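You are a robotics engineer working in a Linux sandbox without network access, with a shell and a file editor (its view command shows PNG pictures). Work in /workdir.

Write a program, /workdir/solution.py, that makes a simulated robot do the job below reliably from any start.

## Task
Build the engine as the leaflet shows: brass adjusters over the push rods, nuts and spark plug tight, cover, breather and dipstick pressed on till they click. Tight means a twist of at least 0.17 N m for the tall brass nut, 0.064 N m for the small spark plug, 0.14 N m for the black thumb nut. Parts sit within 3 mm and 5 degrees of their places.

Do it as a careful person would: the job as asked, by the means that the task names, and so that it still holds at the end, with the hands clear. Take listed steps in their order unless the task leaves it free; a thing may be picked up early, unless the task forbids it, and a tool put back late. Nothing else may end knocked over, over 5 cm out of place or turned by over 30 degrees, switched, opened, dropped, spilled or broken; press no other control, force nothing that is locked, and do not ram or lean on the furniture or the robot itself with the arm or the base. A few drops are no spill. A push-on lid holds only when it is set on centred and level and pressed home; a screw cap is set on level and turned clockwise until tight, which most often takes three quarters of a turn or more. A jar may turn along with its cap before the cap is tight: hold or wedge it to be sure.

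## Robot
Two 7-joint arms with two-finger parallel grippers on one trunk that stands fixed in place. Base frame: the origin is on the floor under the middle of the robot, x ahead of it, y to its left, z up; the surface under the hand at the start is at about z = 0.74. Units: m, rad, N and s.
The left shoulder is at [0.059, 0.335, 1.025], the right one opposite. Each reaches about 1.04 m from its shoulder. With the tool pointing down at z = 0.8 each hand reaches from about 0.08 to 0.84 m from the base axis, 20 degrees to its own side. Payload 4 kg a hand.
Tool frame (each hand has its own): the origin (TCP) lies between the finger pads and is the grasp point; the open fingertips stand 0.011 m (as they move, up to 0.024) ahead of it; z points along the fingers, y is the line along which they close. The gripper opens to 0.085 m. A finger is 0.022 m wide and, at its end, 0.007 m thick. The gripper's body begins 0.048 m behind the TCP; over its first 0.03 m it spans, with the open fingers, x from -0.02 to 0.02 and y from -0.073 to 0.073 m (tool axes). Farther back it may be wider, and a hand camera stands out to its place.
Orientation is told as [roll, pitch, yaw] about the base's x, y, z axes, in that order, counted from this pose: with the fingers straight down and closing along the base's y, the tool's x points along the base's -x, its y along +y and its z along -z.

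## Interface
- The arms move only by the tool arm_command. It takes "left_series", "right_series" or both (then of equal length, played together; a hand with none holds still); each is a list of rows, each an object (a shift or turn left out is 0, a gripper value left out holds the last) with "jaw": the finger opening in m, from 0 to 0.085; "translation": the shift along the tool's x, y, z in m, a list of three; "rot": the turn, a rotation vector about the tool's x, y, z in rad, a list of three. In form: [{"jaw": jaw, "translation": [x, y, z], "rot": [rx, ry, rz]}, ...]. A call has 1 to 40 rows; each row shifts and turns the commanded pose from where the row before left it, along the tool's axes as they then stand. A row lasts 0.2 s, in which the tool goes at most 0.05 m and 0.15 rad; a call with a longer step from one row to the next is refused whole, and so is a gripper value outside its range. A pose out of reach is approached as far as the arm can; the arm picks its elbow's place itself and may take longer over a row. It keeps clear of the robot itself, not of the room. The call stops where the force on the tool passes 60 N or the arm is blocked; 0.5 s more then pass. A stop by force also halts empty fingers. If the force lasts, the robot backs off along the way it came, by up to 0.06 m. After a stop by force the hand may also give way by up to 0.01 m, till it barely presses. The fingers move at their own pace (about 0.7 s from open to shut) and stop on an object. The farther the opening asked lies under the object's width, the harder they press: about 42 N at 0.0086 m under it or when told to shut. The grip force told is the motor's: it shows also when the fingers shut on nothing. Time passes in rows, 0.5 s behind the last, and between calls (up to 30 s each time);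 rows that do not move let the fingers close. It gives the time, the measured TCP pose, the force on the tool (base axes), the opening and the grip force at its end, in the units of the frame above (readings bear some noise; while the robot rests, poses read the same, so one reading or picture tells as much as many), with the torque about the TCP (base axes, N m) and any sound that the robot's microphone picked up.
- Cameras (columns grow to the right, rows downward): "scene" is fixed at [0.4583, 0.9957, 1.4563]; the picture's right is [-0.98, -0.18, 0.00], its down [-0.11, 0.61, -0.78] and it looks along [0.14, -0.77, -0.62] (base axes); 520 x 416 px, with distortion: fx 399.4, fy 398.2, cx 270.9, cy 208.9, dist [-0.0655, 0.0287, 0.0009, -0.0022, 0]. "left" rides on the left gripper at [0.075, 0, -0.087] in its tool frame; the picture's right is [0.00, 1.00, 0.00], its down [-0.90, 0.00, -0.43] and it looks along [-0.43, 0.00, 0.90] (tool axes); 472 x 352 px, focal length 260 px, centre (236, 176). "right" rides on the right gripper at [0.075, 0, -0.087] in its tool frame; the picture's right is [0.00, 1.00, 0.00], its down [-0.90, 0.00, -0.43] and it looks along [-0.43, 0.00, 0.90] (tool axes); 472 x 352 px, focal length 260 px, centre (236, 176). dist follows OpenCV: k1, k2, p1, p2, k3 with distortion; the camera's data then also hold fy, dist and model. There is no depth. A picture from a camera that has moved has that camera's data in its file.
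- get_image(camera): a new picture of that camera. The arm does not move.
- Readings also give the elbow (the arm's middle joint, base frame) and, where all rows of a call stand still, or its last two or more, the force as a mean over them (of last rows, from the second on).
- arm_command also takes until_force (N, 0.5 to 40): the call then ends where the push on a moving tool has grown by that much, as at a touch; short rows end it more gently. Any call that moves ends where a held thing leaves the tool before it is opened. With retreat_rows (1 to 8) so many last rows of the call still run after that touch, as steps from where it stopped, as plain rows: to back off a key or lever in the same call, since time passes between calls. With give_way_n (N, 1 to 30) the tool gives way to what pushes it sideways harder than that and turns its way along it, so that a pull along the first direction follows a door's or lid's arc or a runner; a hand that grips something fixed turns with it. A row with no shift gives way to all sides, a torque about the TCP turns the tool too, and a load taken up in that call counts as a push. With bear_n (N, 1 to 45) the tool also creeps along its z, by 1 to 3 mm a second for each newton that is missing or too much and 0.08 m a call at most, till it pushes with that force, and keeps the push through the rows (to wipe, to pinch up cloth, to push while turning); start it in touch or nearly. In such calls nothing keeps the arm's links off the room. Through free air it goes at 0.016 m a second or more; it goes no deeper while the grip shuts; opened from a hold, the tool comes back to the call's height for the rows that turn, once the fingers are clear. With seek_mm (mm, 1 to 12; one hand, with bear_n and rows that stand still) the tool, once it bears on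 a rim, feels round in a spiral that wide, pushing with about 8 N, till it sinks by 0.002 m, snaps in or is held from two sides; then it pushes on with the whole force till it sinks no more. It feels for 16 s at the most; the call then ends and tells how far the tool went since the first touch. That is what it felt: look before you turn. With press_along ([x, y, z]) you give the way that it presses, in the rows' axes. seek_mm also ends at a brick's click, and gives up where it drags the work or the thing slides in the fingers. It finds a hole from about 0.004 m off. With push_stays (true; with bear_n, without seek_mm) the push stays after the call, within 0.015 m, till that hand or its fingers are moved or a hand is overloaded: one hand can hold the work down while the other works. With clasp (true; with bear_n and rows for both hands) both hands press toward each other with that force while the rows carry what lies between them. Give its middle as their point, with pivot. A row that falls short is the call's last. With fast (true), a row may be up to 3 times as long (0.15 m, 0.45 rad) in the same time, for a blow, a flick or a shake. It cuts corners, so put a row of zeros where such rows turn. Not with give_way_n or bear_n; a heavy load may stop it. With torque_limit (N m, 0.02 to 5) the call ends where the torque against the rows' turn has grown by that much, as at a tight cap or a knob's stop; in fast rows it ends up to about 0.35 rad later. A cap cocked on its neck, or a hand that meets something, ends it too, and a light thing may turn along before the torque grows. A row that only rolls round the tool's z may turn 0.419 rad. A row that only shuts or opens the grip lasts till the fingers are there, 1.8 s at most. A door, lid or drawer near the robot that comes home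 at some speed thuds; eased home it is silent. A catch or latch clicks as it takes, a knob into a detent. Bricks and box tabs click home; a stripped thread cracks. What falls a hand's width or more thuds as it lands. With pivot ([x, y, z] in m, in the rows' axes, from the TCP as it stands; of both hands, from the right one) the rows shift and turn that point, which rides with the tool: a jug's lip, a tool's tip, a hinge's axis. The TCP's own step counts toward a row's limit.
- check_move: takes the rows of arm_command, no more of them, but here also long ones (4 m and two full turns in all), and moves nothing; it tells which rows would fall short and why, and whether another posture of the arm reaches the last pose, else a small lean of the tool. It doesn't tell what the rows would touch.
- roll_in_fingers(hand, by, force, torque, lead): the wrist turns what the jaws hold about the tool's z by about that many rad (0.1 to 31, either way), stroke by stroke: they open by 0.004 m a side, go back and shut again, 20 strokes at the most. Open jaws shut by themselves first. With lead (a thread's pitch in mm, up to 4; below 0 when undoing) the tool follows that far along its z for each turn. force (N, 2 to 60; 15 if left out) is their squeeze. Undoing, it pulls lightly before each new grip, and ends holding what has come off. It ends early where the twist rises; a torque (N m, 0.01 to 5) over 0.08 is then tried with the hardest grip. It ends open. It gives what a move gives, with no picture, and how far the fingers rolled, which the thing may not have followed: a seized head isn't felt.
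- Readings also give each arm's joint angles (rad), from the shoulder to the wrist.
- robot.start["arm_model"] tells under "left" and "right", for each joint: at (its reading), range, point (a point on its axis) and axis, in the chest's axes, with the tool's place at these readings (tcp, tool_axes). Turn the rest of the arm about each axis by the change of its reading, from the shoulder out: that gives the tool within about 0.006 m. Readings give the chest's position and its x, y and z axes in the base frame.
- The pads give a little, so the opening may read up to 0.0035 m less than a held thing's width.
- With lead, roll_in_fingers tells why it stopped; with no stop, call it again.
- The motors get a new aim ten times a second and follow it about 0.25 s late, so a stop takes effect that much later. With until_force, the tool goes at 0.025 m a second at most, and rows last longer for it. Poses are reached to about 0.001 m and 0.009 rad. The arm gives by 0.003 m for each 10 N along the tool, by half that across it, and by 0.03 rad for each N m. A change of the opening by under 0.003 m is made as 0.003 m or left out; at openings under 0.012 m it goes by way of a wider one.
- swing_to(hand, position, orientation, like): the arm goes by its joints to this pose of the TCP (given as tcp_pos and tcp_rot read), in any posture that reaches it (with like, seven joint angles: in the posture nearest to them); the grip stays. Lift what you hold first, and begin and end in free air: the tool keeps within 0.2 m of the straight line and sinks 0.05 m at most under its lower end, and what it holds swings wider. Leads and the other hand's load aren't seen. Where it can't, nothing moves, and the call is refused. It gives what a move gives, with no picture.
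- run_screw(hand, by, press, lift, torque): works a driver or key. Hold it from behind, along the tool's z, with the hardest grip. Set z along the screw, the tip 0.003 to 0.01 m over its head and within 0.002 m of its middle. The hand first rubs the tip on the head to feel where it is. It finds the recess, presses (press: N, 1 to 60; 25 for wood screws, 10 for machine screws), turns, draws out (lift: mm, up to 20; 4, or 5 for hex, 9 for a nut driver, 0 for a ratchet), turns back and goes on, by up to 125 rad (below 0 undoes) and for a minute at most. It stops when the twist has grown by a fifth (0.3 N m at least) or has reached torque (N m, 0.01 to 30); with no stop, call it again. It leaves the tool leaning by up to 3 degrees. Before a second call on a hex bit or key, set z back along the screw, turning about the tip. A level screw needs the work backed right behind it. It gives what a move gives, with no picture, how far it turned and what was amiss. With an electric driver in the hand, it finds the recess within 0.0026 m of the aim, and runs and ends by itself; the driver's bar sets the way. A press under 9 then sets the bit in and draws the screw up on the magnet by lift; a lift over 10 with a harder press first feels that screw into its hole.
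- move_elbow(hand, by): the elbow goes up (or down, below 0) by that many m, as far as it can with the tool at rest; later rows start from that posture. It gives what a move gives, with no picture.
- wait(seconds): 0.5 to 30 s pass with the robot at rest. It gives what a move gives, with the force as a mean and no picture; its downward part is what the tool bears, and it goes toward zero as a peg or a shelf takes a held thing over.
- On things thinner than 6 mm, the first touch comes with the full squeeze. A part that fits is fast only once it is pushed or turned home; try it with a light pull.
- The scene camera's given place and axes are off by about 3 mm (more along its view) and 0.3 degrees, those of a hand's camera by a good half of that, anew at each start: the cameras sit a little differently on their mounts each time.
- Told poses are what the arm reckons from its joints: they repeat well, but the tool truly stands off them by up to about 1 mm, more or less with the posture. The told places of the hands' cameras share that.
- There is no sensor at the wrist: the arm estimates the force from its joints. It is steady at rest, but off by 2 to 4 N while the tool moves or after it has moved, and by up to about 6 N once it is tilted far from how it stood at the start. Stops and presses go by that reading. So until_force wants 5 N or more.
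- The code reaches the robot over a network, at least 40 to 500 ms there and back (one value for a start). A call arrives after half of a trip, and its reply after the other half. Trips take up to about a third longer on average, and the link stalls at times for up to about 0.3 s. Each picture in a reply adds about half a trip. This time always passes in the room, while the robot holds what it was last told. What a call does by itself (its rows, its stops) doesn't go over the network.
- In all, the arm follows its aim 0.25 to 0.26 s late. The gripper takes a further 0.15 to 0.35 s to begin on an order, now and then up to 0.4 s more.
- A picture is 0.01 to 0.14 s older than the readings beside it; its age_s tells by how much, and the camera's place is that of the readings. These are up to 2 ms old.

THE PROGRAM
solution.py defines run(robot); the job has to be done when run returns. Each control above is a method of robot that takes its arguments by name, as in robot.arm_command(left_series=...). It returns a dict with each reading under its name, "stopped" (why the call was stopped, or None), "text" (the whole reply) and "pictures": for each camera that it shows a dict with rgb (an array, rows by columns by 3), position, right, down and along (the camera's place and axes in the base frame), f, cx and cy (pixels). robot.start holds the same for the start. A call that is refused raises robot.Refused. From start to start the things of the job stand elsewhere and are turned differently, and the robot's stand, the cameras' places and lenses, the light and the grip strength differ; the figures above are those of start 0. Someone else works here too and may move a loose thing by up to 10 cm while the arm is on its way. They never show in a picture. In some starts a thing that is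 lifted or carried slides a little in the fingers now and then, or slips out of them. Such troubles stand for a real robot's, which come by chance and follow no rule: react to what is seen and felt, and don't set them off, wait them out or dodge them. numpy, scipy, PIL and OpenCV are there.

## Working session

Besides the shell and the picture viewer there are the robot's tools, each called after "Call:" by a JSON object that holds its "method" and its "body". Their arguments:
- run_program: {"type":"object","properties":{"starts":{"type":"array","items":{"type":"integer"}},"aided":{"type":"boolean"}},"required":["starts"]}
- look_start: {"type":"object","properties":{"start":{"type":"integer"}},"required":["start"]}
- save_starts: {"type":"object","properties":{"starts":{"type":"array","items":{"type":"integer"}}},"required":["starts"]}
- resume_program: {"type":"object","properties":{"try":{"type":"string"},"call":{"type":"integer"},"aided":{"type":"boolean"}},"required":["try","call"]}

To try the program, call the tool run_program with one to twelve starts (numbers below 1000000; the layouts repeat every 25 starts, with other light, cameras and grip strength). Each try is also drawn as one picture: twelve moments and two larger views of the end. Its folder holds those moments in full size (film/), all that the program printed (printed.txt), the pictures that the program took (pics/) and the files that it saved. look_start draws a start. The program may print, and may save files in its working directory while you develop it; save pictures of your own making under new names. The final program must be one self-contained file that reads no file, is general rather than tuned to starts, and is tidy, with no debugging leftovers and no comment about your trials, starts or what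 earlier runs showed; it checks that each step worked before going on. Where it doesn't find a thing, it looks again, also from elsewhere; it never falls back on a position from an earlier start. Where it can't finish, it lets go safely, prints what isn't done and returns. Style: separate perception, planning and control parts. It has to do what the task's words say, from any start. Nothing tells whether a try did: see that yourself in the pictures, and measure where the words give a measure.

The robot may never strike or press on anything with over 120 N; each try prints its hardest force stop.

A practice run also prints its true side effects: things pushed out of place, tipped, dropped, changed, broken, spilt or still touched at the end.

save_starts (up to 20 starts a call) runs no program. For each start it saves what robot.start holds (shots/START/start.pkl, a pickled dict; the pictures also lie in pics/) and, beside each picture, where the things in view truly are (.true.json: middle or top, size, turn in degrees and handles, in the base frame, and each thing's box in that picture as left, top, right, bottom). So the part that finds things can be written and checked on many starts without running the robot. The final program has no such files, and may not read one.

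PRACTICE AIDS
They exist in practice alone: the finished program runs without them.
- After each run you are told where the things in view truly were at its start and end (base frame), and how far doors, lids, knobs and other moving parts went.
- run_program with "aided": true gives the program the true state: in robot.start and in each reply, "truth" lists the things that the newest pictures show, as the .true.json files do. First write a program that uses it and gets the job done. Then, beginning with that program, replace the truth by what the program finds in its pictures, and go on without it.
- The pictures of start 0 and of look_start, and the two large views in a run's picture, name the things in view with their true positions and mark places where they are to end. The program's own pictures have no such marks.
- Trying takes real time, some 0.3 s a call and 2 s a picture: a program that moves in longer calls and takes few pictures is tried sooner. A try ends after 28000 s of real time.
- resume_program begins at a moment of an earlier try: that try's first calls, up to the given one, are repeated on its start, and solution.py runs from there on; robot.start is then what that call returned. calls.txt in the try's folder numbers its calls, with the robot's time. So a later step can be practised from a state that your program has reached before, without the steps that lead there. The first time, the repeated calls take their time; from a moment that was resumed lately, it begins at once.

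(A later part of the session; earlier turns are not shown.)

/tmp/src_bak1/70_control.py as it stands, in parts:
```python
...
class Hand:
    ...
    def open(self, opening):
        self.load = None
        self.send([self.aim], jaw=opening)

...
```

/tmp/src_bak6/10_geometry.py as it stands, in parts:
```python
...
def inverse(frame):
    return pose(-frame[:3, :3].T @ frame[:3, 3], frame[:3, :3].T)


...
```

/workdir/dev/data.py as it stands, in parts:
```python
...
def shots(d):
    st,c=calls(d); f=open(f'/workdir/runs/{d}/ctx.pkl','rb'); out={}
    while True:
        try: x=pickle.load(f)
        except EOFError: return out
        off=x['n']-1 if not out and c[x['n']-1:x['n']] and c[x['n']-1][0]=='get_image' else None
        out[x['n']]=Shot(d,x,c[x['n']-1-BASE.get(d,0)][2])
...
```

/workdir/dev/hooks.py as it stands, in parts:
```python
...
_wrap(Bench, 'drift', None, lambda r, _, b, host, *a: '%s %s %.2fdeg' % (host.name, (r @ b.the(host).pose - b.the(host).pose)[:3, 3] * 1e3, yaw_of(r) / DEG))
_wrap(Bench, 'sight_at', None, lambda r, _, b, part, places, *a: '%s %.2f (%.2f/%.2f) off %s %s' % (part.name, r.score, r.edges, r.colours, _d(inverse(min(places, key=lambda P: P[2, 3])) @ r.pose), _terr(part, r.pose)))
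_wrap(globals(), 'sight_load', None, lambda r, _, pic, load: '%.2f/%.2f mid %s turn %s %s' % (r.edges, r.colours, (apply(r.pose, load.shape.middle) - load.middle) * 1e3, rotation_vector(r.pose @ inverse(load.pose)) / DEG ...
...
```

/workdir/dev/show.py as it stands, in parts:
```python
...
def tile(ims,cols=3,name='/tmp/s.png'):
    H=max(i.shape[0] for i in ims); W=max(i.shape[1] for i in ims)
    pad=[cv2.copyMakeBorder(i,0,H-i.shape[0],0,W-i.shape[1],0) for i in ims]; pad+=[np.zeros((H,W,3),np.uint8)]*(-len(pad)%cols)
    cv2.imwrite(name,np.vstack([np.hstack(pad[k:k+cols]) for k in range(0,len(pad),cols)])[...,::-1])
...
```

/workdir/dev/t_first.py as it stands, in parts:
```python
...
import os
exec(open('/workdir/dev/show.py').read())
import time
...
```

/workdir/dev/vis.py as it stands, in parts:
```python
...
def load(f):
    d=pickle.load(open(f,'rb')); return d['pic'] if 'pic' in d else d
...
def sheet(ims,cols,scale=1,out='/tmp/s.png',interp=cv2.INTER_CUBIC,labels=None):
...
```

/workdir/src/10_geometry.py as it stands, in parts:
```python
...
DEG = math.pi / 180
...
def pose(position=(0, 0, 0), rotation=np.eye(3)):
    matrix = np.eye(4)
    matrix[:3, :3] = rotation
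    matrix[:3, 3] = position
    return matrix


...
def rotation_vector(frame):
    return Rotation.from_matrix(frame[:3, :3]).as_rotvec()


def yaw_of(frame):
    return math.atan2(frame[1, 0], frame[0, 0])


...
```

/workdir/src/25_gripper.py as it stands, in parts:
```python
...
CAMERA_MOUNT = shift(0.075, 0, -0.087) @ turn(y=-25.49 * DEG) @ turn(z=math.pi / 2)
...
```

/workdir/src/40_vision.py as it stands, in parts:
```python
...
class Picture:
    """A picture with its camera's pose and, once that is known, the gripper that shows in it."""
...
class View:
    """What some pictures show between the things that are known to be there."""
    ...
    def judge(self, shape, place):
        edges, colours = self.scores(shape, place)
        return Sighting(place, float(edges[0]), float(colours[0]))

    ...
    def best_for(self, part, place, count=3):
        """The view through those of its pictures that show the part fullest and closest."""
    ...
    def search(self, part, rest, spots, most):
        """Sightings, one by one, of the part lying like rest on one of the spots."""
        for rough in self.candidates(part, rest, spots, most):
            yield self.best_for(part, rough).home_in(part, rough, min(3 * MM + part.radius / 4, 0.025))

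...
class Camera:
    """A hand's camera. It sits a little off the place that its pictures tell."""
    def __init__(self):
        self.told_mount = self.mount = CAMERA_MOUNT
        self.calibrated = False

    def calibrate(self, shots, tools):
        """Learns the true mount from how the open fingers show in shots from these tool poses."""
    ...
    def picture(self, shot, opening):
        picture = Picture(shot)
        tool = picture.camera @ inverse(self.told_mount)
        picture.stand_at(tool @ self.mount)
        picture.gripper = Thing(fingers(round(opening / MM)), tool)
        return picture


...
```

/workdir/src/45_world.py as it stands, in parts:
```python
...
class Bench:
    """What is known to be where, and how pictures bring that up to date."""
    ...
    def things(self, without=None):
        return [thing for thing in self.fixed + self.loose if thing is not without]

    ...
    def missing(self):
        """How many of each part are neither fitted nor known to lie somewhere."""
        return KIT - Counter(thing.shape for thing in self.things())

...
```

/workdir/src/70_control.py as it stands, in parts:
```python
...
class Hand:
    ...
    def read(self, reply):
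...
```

```bash
cd /workdir; cmp solution.py dev/versions/final_v2.py && echo same; ls runs/052_start15 runs/052_start15/film; ls runs/052_start15/pics | tail -4; cat runs/052_start15/printed.txt; tail -22 runs/052_start15/calls.txt | cut -c1-200
```

```text
same
runs/052_start15:
calls.txt
film
film.png
pics
printed.txt
solution.py

runs/052_start15/film:
00_0s.png
01_45s.png
02_130s.png
03_181s.png
04_262s.png
05_367s.png
06_673s.png
07_1033s.png
08_1296s.png
09_1602s.png
10_2031s.png
11_2313s.png
718_right.json
718_right.png
724_left.json
724_left.png
brass nut: the brass nut is not where it was
652 2270.0 s arm_command
653 2271.0 s arm_command
654 2271.7 s arm_command
655 2274.8 s arm_command
656 2276.0 s arm_command
657 2277.6 s arm_command
658 2279.5 s arm_command
659 2279.6 s get_image
660 2279.8 s check_move
661 2286.4 s arm_command
662 2287.4 s arm_command
663 2287.5 s check_move
664 2293.2 s arm_command
665 2293.3 s get_image
666 2294.3 s arm_command
667 2300.7 s arm_command
668 2302.3 s arm_command
669 2303.8 s arm_command
670 2305.4 s arm_command
671 2307.6 s arm_command
672 2307.7 s check_move
673 2313.4 s arm_command
```

View /workdir/runs/052_start15/film.png

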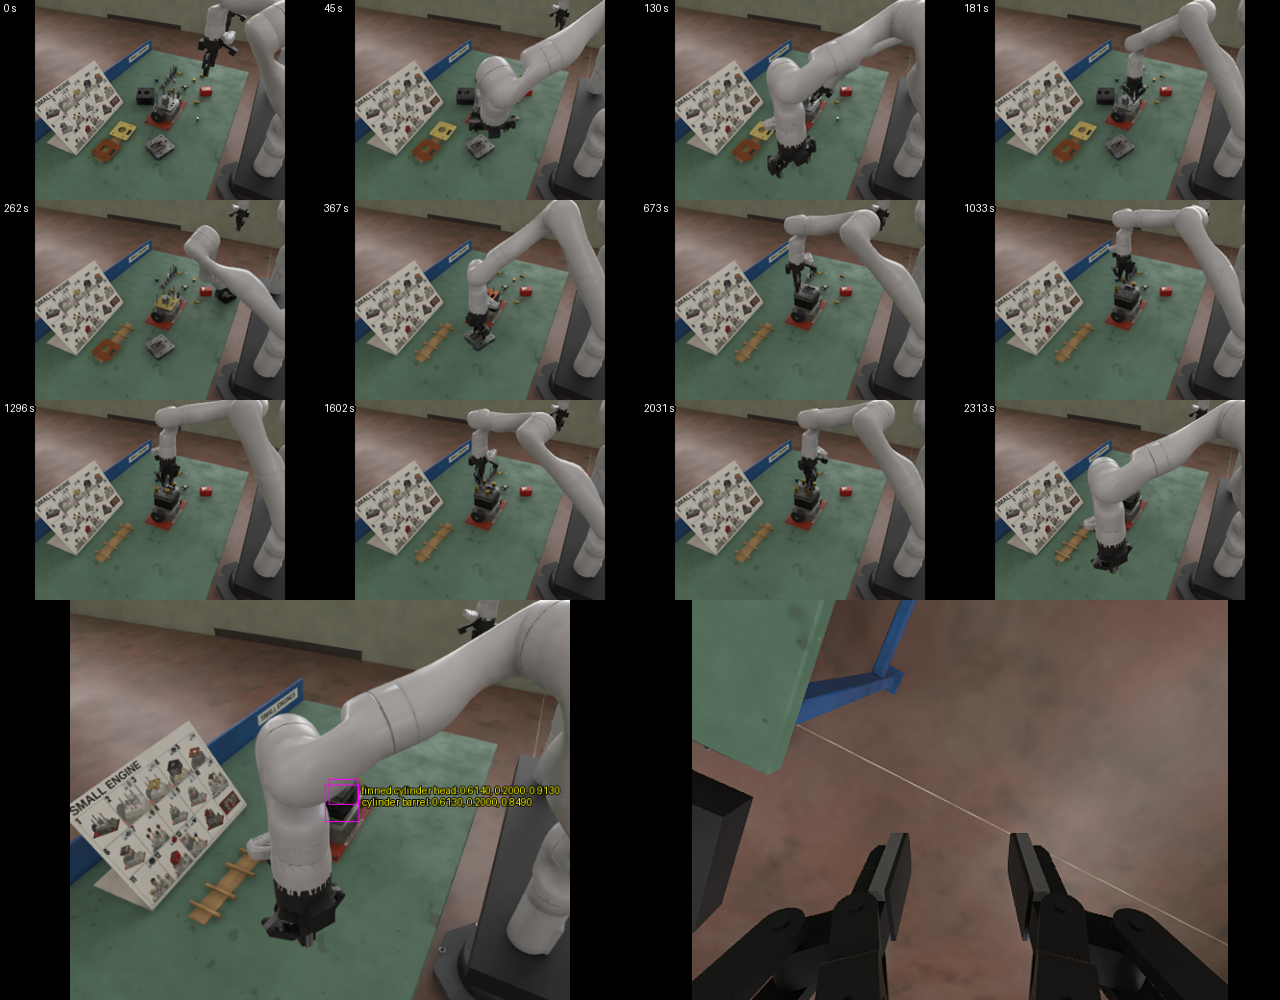

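```bash
cd /workdir && cat > dev/sheet.py <<'E'
"""for each run: crops round the engine from the program's pictures that look at it late in the build"""
import sys,glob,json,cv2,numpy as np
rows=[]
for arg in sys.argv[1:]:
    d,x,y=arg.split(','); top=np.array([float(x)-.02,float(y),.925]); ims=[]
    for f in sorted(glob.glob(f'/workdir/runs/{d}/pics/*.png'),key=lambda f:int(f.split('/')[-1].split('_')[0])):
        if 'scene' in f: continue
        j=json.load(open(f[:-3]+'json')); v=top-np.array(j['position']); z=v@j['along']
        if z<.05 or np.linalg.norm(v)>.3: continue
        u,w=j['cx']+j['f']*(v@j['right'])/z,j['cy']+j['f']*(v@j['down'])/z
        if 20<u<452 and 10<w<340: ims.append((f,u,w,z))
    row=[]
    for f,u,w,z in ims[-12:]:
        n=int(min(j['f']*.15/z,300)); im=cv2.resize(cv2.getRectSubPix(cv2.imread(f),(n,n),(float(u),float(w))),(230,230),interpolation=cv2.INTER_CUBIC)
        im=(255*(im/255)**.7).astype(np.uint8); cv2.putText(im,d[9:]+':'+f.split('/')[-1][:3],(3,14),0,.5,(0,255,255),1); row.append(im)
    rows+=[np.hstack(row[:6]),np.hstack(row[6:])]
cv2.imwrite('/tmp/s.png',np.vstack(rows))
E
python3 dev/sheet.py 052_start12,.57,.05 052_start13,.57,0 052_start14,.57,.1 052_start15,.62,.2
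```

```text
(no output)
```

View /tmp/s.png

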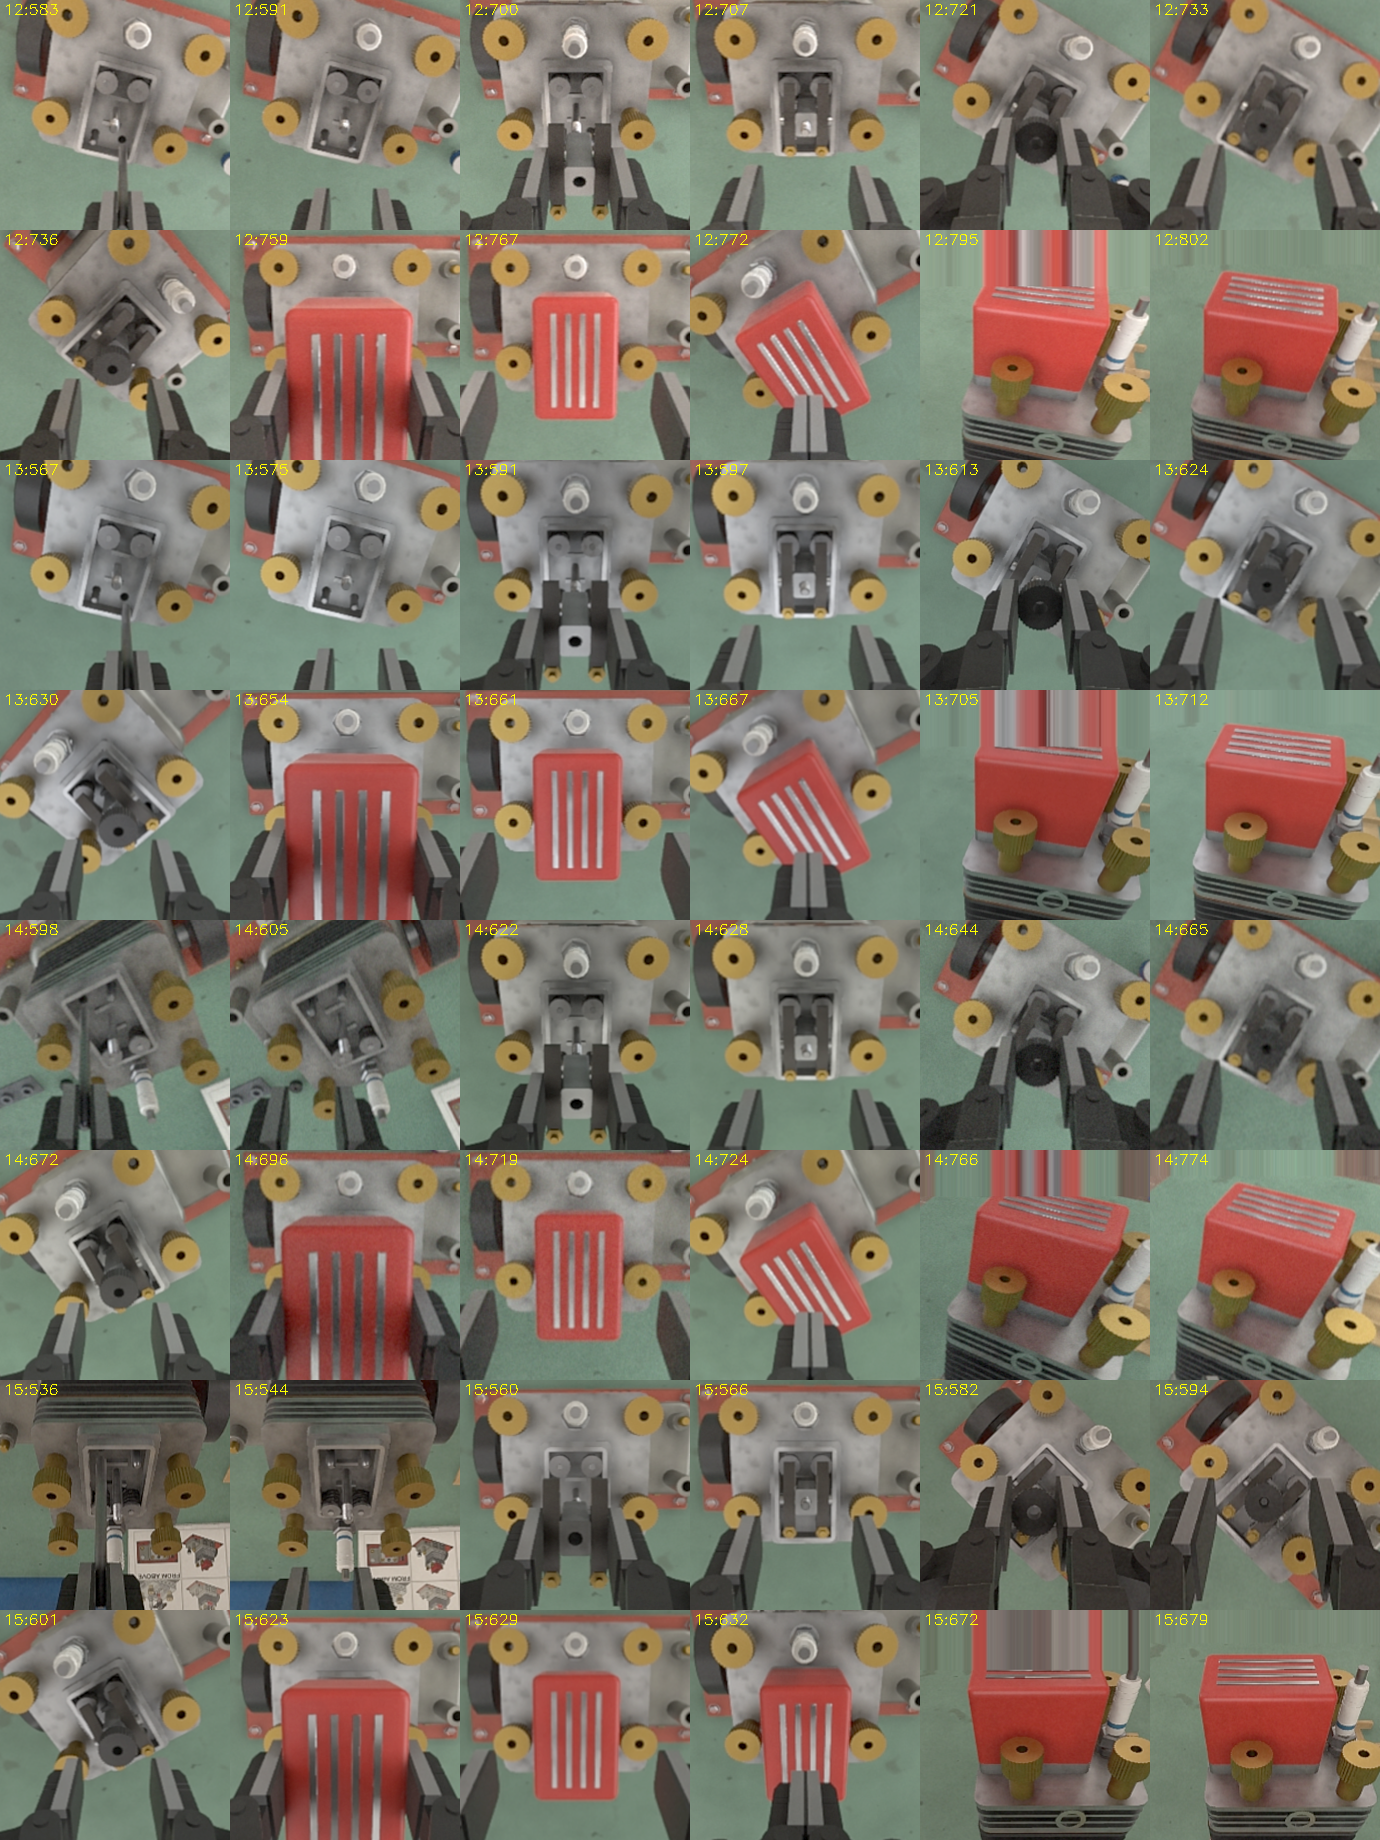

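```bash
cd /workdir
cmp solution.py dev/versions/final_v2.py && echo same
```

```text
same
```

Call:
{"method": "run_program", "body": {"starts": [16,17,18,19]}}

```text
start 16: the program ran to its end; ended at 2436 s after 700 calls; force stops 0; side effects: none; picture: runs/053_start16/film.png
truly, at the start (base frame, m): cam follower middle [0.51, -0.227, 0.754], turned -65.0 degrees; push rod middle [0.7, -0.291, 0.791], turned -90.0 degrees; cam follower middle [0.55, -0.136, 0.754], turned -120.0 degrees; push rod middle [0.7, -0.333, 0.791], turned -90.0 degrees; yellow base gasket middle [0.7, 0.282, 0.753], turned -88.0 degrees; cylinder barrel middle [0.509, 0.28, 0.768], turned -127.0 degrees; copper head gasket middle [0.7, 0.418, 0.753], turned -93.0 degrees; finned cylinder head middle [0.475, 0.466, 0.774], turned 109.0 degrees; rocker assembly middle [0.631, -0.179, 0.756], turned -118.0 degrees; tall brass nut middle [0.71, -0.003, 0.751], turned 115.0 degrees; tall brass nut middle [0.716, -0.064, 0.751], turned 113.0 degrees; tall brass nut middle [0.443, -0.108, 0.751], turned -77.0 degrees; tall brass nut middle [0.655, -0.491, 0.751], turned 16.0 degrees; small spark plug middle [0.7, -0.249, 0.78], turned -90.0 degrees; black thumb nut middle [0.775, -0.357, 0.747], turned -123.0 degrees; red rocker cover middle [0.894, -0.208, 0.762], turned 121.0 degrees
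truly, at the end (base frame, m): yellow base gasket middle [0.563, 0.05, 0.821], turned -89.0 degrees; cylinder barrel middle [0.563, 0.049, 0.849], turned -90.0 degrees; copper head gasket middle [0.563, 0.051, 0.878], turned -90.0 degrees; finned cylinder head middle [0.564, 0.05, 0.913], turned -90.0 degrees; tall brass nut middle [0.6, 0.01, 0.92], turned -98.0 degrees; tall brass nut middle [0.54, 0.09, 0.92], turned 85.0 degrees; tall brass nut middle [0.6, 0.09, 0.92], turned -61.0 degrees; small spark plug middle [0.601, 0.05, 0.927], turned -42.0 degrees; red rocker cover middle [0.548, 0.05, 0.935], turned 90.0 degrees; blue breather middle [0.6, -0.058, 0.824], turned -87.0 degrees; yellow dipstick middle [0.538, -0.058, 0.823], turned -65.0 degrees
rocker cover: the fingers did not close on the rocker cover as they should

start 17: the program ran to its end; ended at 6065 s after 2520 calls; force stops 0; side effects: none; picture: runs/053_start17/film.png
truly, at the start (base frame, m): cam follower middle [0.426, 0.112, 0.754], turned 158.0 degrees; push rod middle [0.7, -0.241, 0.791], turned -90.0 degrees; push rod middle [0.7, -0.283, 0.791], turned -90.0 degrees; yellow base gasket middle [0.7, 0.332, 0.753], turned -88.0 degrees; cylinder barrel middle [0.403, 0.309, 0.768], turned -153.0 degrees; copper head gasket middle [0.7, 0.468, 0.753], turned -93.0 degrees; finned cylinder head middle [0.459, 0.488, 0.774], turned 0.0 degrees; rocker assembly middle [0.582, -0.211, 0.756], turned 128.0 degrees; tall brass nut middle [0.765, -0.262, 0.751], turned 154.0 degrees; tall brass nut middle [0.421, -0.114, 0.751], turned 11.0 degrees; tall brass nut middle [0.72, 0.071, 0.751], turned 66.0 degrees; tall brass nut middle [0.795, -0.043, 0.751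], turned -169.0 degrees; small spark plug middle [0.7, -0.199, 0.78], turned -90.0 degrees; black thumb nut middle [0.679, -0.045, 0.747], turned -140.0 degrees; red rocker cover middle [0.61, -0.355, 0.762], turned 87.0 degrees; blue breather middle [0.844, -0.06, 0.754], turned 173.0 degrees
truly, at the end (base frame, m): cam follower middle [0.536, -0.141, 0.754], turned -98.0 degrees; push rod middle [0.7, -0.241, 0.791], turned -90.0 degrees; push rod middle [0.7, -0.283, 0.791], turned -90.0 degrees; yellow base gasket middle [0.7, 0.332, 0.753], turned -88.0 degrees; cylinder barrel middle [0.367, 0.055, 0.768], turned -121.0 degrees; copper head gasket middle [0.7, 0.468, 0.753], turned -93.0 degrees; finned cylinder head middle [0.459, 0.488, 0.774], turned 0.0 degrees; rocker assembly middle [0.582, -0.211, 0.756], turned 128.0 degrees; tall brass nut middle [0.765, -0.262, 0.751], turned 154.0 degrees; tall brass nut middle [0.421, -0.114, 0.751], turned 11.0 degrees; tall brass nut middle [0.72, 0.071, 0.751], turned 66.0 degrees; tall brass nut middle [0.795, -0.043, 0.751], turned -169.0 degrees; small spark plug middle [0.7, -0.199, 0.78], turned -90.0 degrees; black thumb nut middle [0.679, -0.045, 0.747], turned -140.0 degrees; red rocker cover middle [0.61, -0.355, 0.762], turned 87.0 degrees; blue breather middle [0.844, -0.06, 0.754], turned 173.0 degrees
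cam follower: the cam follower is not where it was
cam follower: the cam follower is not where it was
cam follower: no cam follower is in sight and within reach
cam follower: no cam follower is in sight and within reach
cam follower: no cam follower is in sight and within reach
cam follower: the cam follower is not where it was
cam follower: no cam follower is in sight and within reach
cam follower: the cam follower is not where it was
cam follower: no cam follower is in sight and within reach
cam follower: no cam follower is in sight and within reach
cam follower: no cam follower is in sight and within reach
cam follower: the cam follower is not where it was
cam follower: the cam follower is not where it was
cam follower: no cam follower is in sight and within reach
cam follower: no cam follower is in sight and within reach
cam follower: the cam follower finds no way in
cam follower: the cam follower is not where it was
cam follower: no cam follower is in sight and within reach
cam follower: no cam follower is in sight and within reach
Stopped: the cam follower could not be fitted. Not done: cam follower, cam follower, base gasket, barrel, head gasket, cylinder head, brass nut, brass nut, brass nut, brass nut, spark plug, push rod, push rod, rocker, thumb nut, rocker cover, dipstick, breather.

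start 18: the program ran to its end; ended at 2516 s after 746 calls; force stops 0; side effects: none; picture: runs/053_start18/film.png
truly, at the start (base frame, m): cam follower middle [0.748, 0.034, 0.754], turned -124.0 degrees; push rod middle [0.7, -0.241, 0.791], turned -90.0 degrees; cam follower middle [0.366, -0.122, 0.754], turned 84.0 degrees; push rod middle [0.7, -0.283, 0.791], turned -90.0 degrees; yellow base gasket middle [0.7, 0.332, 0.753], turned -88.0 degrees; cylinder barrel middle [0.509, 0.313, 0.768], turned -118.0 degrees; copper head gasket middle [0.7, 0.468, 0.753], turned -93.0 degrees; finned cylinder head middle [0.392, 0.47, 0.774], turned -110.0 degrees; rocker assembly middle [0.392, -0.26, 0.756], turned -67.0 degrees; tall brass nut middle [0.474, 0.039, 0.751], turned 115.0 degrees; tall brass nut middle [0.772, -0.348, 0.751], turned 146.0 degrees; tall brass nut middle [0.744, 0.225, 0.751], turned 87.0 degrees; tall brass nut middle [0.679, 0.041, 0.751], turned 103.0 degrees; small spark plug middle [0.7, -0.199, 0.78], turned -90.0 degrees; black thumb nut middle [0.5, -0.15, 0.747], turned -164.0 degrees; red rocker cover middle [0.816, -0.1, 0.762], turned 81.0 degrees
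truly, at the end (base frame, m): yellow base gasket middle [0.563, 0.1, 0.821], turned -90.0 degrees; cylinder barrel middle [0.563, 0.1, 0.849], turned -90.0 degrees; copper head gasket middle [0.563, 0.1, 0.878], turned -89.0 degrees; finned cylinder head middle [0.564, 0.1, 0.913], turned -90.0 degrees; tall brass nut middle [0.54, 0.14, 0.92], turned 70.0 degrees; tall brass nut middle [0.6, 0.14, 0.92], turned -169.0 degrees; small spark plug middle [0.601, 0.1, 0.927], turned -45.0 degrees; red rocker cover middle [0.548, 0.1, 0.935], turned 90.0 degrees; blue breather middle [0.6, -0.008, 0.824], turned 175.0 degrees; yellow dipstick middle [0.538, -0.008, 0.823], turned -75.0 degrees
barrel: the fingers did not close on the barrel as they should
rocker cover: the rocker cover slipped out
breather: the breather slipped out

start 19: the program ran to its end; ended at 2350 s after 656 calls; force stops 0; side effects: none; picture: runs/053_start19/film.png
truly, at the start (base frame, m): cam follower middle [0.523, -0.092, 0.754], turned -158.0 degrees; push rod middle [0.7, -0.241, 0.791], turned -90.0 degrees; cam follower middle [0.384, -0.052, 0.754], turned 76.0 degrees; push rod middle [0.7, -0.283, 0.791], turned -90.0 degrees; yellow base gasket middle [0.7, 0.332, 0.753], turned -88.0 degrees; cylinder barrel middle [0.416, 0.295, 0.768], turned 126.0 degrees; copper head gasket middle [0.697, 0.467, 0.753], turned -94.0 degrees; finned cylinder head middle [0.537, 0.516, 0.774], turned -176.0 degrees; rocker assembly middle [0.537, -0.43, 0.756], turned -21.0 degrees; tall brass nut middle [0.498, -0.177, 0.751], turned -78.0 degrees; tall brass nut middle [0.761, -0.177, 0.751], turned 157.0 degrees; tall brass nut middle [0.645, -0.101, 0.751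], turned -12.0 degrees; tall brass nut middle [0.79, 0.045, 0.751], turned -170.0 degrees; small spark plug middle [0.7, -0.199, 0.78], turned -90.0 degrees; black thumb nut middle [0.529, -0.26, 0.747], turned 81.0 degrees; red rocker cover middle [0.432, -0.405, 0.762], turned -101.0 degrees
truly, at the end (base frame, m): yellow base gasket middle [0.563, 0.1, 0.821], turned -90.0 degrees; cylinder barrel middle [0.563, 0.1, 0.849], turned -90.0 degrees; copper head gasket middle [0.564, 0.099, 0.878], turned -90.0 degrees; finned cylinder head middle [0.563, 0.1, 0.913], turned -90.0 degrees; tall brass nut middle [0.6, 0.14, 0.92], turned 67.0 degrees; tall brass nut middle [0.54, 0.14, 0.92], turned 57.0 degrees; small spark plug middle [0.6, 0.1, 0.927], turned -46.0 degrees; red rocker cover middle [0.548, 0.1, 0.935], turned 90.0 degrees; blue breather middle [0.6, -0.008, 0.824], turned -116.0 degrees; yellow dipstick middle [0.538, -0.008, 0.823], turned -76.0 degrees
```

```bash
cd /workdir
ls runs/053_start17/pics | wc -l; ls runs/053_start17/pics | grep png | sort -n | head -50 | tr '\n' ' '; sed -n '1,130p' runs/053_start17/calls.txt | grep -v -E "check_move" | awk '{printf "%s:%s:%s ", $1,$2,substr($4,1,3)}'
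```

```text
1284
000_left.png 000_right.png 000_scene.png 008_right.png 012_right.png 017_right.png 020_right.png 026_left.png 031_left.png 034_left.png 038_left.png 041_left.png 045_left.png 053_right.png 059_left.png 063_left.png 069_right.png 073_right.png 076_right.png 079_right.png 085_left.png 088_left.png 092_left.png 096_left.png 099_left.png 102_left.png 109_right.png 112_right.png 115_right.png 118_right.png 124_left.png 127_left.png 130_left.png 134_left.png 137_left.png 140_left.png 146_right.png 149_right.png 155_left.png 159_left.png 162_left.png 165_left.png 169_left.png 175_right.png 178_right.png 181_right.png 184_right.png 187_right.png 191_right.png 194_right.png 1:10.8:swi 2:16.2:swi 4:21.7:arm 5:21.8:get 7:27.2:arm 8:27.4:get 9:29.9:mov 11:33.3:arm 12:33.4:get 14:36.9:arm 15:37.0:get 17:43.2:arm 19:47.9:arm 20:48.1:get 22:53.9:arm 23:54.0:get 25:57.2:arm 26:57.4:get 28:60.5:arm 29:60.6:get 31:63.7:arm 32:63.8:get 34:67.3:arm 35:67.5:get 37:103.4:arm 39:110.0:arm 40:110.1:get 42:116.8:arm 44:122.4:arm 45:122.6:get 47:126.4:arm 48:126.6:get 50:134.8:arm 52:139.0:arm 53:139.1:get 55:142.6:arm 56:142.7:get 58:145.9:arm 59:146.0:get 61:149.3:arm 62:149.5:get 64:154.4:arm 66:159.2:arm 67:159.3:get 69:162.4:arm 70:162.6:get 72:169.9:arm 73:170.1:get 75:178.4:arm 76:178.5:get 78:181.2:arm 79:181.3:get 81:184.8:arm 82:184.9:get 84:220.2:arm 86:226.0:arm 87:226.2:get 89:229.8:arm 90:230.0:get 92:233.1:arm 93:233.3:get 95:236.6:arm 96:236.7:get 98:242.7:arm 100:246.8:arm 101:246.9:get 103:250.0:arm 104:250.2:get 106:252.9:arm 107:253.0:get 109:255.9:arm 110:256.2:get 112:259.3:arm 113:259.4:get 115:262.4:arm 116:262.5:get 118:269.6:arm 120:276.6:arm 121:276.7:get 123:279.4:arm 124:279.6:get 126:287.0:arm 128:292.8:arm 129:292.9:get 
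```

View /workdir/runs/053_start17/film.png

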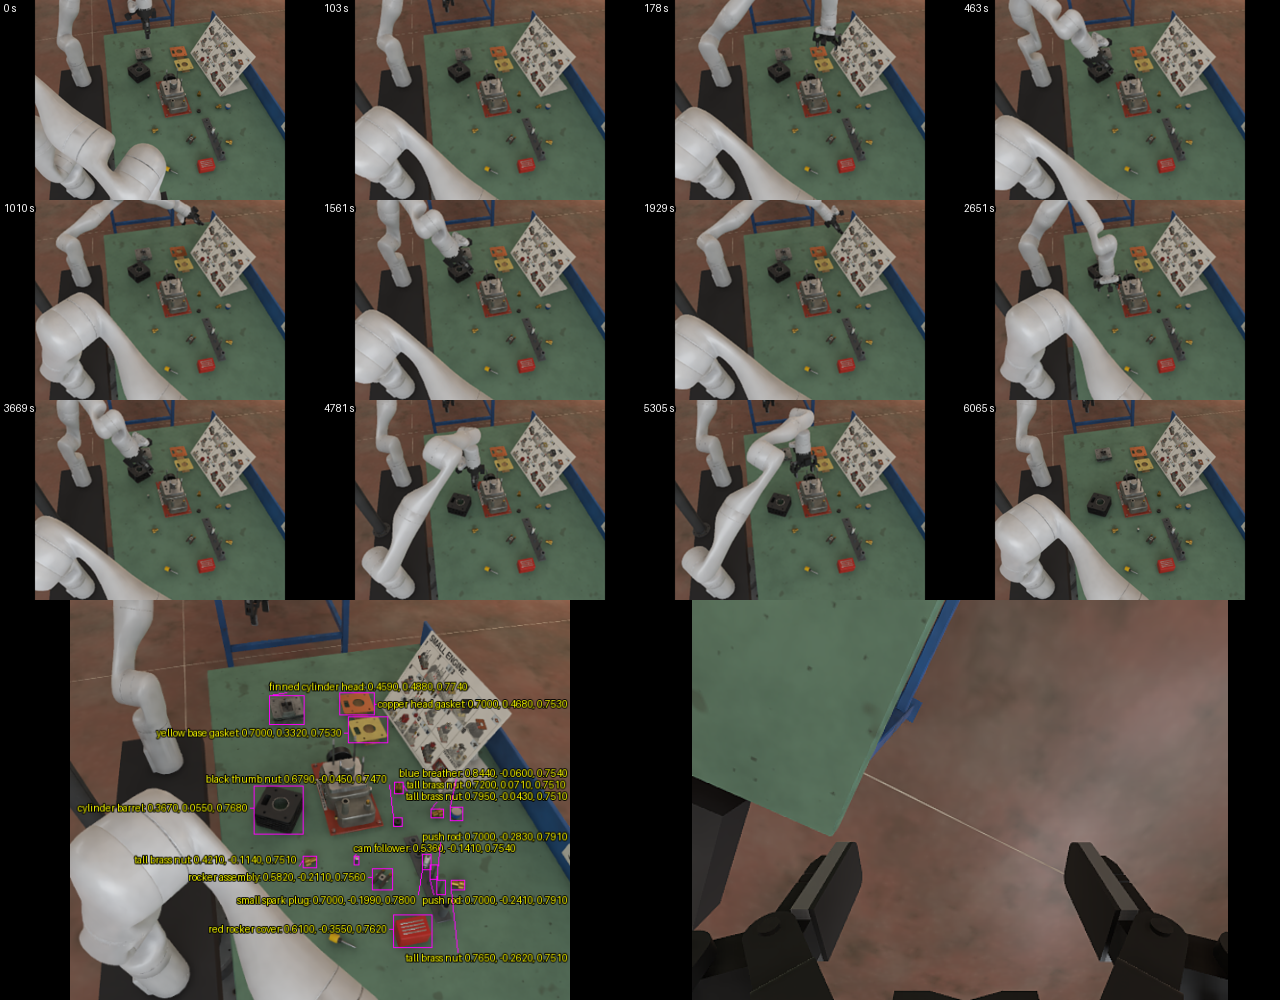

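```bash
cd /workdir && export OMP_NUM_THREADS=1 && ls -la --time-style=full-iso runs/053_start17/calls.txt runs/053_start16/calls.txt runs/053_start17/film.png; mkdir -p dev/keep17 && for f in $(ls runs/053_start17/pics | sort -n | head -200); do cp runs/053_start17/pics/$f dev/keep17/; done; cat runs/053_start17/pics/008_right.json; cat > dev/unaided.py <<'E'
"""pictures of an untraced run"""
exec(open('/workdir/dev/show.py').read())
import glob,json,time
def raw(d):
    out={}
    for f in sorted(glob.glob(f'/workdir/runs/{d}/pics/*.png'),key=lambda f:int(f.split('/')[-1].split('_')[0])):
        n,side=f.split('/')[-1][:-4].split('_')
        if int(n): out[int(n)]=(side,f)
    return out
def shot(f): return {**json.load(open(f[:-3]+'json')),'rgb':cv2.imread(f)[...,::-1].copy()}
TOLD={s.side:s.cam['told_mount'] for s in shots('051_start259').values()}
class Run:
    def __init__(r,d):
        r.raw=raw(d); r.ns=list(r.raw); r.cams={}
        for side in ('right','left'):
            ss=[shot(r.raw[n][1]) for n in r.ns[:10] if r.raw[n][0]==side]; c=r.cams[side]=Camera()
            c.calibrate(ss,[Picture(s).camera@inverse(TOLD[side]) for s in ss])
    def pic(r,n,w=.085): side,f=r.raw[n]; return r.cams[side].picture(shot(f),w)
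def report(b,pics):
    for t in b.things():
        s=View(pics,b.things(t)).best_for(t.shape,t.pose).judge(t.shape,t.pose)
        print('  %-14s'%t.shape.name,t.middle*1e3,'up %.2f yaw %.0f'%(t.pose[2,2],yaw_of(t.pose)/DEG),'%.2f (%.2f/%.2f)'%(s.score,s.edges,s.colours))
    print('  missing',[p.name for p in b.missing().elements()])
E
cat > /tmp/t3.py <<'E'
exec(open('/workdir/dev/unaided.py').read())
r=Run('053_start17')
for s,c in r.cams.items(): M=inverse(CAMERA_MOUNT)@c.mount; print(s,M[:3,3]*1e3,rotation_vector(M)/DEG)
pics=[r.pic(n) for n in r.ns[:10]]
tile([p.rgb.astype(np.uint8) for p in pics]+[r.pic(n).rgb.astype(np.uint8) for n in r.ns[10:12]],4)
b=Bench(); b.search(pics,thorough=True); report(b,pics)
E
time python3 /tmp/t3.py
```

```text
-rw-r--r-- 1 agent agent   16791 1970-01-01 00:00:00.000000000 +0000 runs/053_start16/calls.txt
-rw-r--r-- 1 agent agent   61799 1970-01-01 00:00:00.000000000 +0000 runs/053_start17/calls.txt
-rw-r--r-- 1 agent agent 1228721 1970-01-01 00:00:00.000000000 +0000 runs/053_start17/film.png
{"position": [0.4396, -0.1543, 1.14], "right": [-0.8671, -0.4981, -0.0001], "down": [-0.498, 0.8671, 0.0072], "along": [-0.0035, 0.0063, -1.0], "f": 260.3, "cx": 236.0, "cy": 176.0, "age_s": 0.118}right [-1.2  0.9 -1.5] [ 0.  -0.1 -0.1]
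left [-1.5  0.3  0.2] [ 0.1 -0.  -0.1]
  crankcase      [565.4  90.5 828.5] up 1.00 yaw 0 0.79 (0.67/0.93)
  leaflet        [907.9 247.9 872.1] up 1.00 yaw 7 0.79 (0.79/0.78)
  gasket rest    [700.8 404.4 746. ] up 1.00 yaw -179 0.55 (0.57/0.53)
  base gasket    [700.2 331.7 752.8] up 1.00 yaw 1 0.91 (0.83/1.00)
  head gasket    [699.7 467.7 752.8] up 1.00 yaw -3 0.85 (0.72/0.99)
  barrel         [403.2 309.4 768. ] up 1.00 yaw -63 0.87 (0.77/0.99)
  cylinder head  [458.9 487.7 774.5] up 1.00 yaw 90 0.83 (0.68/1.00)
  rocker cover   [509.3 179.5 769.7] up 0.00 yaw -89 0.54 (0.47/0.62)
  spark plug     [495.6 108.4 754. ] up -0.05 yaw -95 0.55 (0.33/0.94)
  push rod       [963.3 552.4 742.8] up 0.00 yaw -150 0.35 (0.29/0.43)
  breather       [843.4 -59.5 754.6] up 1.00 yaw 0 0.56 (0.66/0.47)
  dipstick       [716.1 378.2 751.6] up 0.00 yaw 174 0.34 (0.19/0.64)
  brass nut      [719.8  71.9 750.9] up 0.00 yaw 66 0.65 (0.44/0.96)
  brass nut      [795.1 -43.8 750.9] up 0.00 yaw -174 0.57 (0.33/0.99)
  brass nut      [690.5 394.6 752.7] up 0.24 yaw 1 0.46 (0.25/0.84)
  brass nut      [710.4 395.7 752.7] up 0.24 yaw -177 0.41 (0.24/0.71)
  thumb nut      [679.2 -44.6 747. ] up 1.00 yaw 0 0.48 (0.69/0.33)
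  cam follower   [425.8 112.6 754. ] up 1.00 yaw 0 0.62 (0.59/0.64)
  cam follower   [631.8  68.3 760. ] up 1.00 yaw 0 0.66 (0.67/0.65)
  missing ['push rod', 'rocker']
real	3m32.409s
user	3m31.698s
sys	0m0.460s
```

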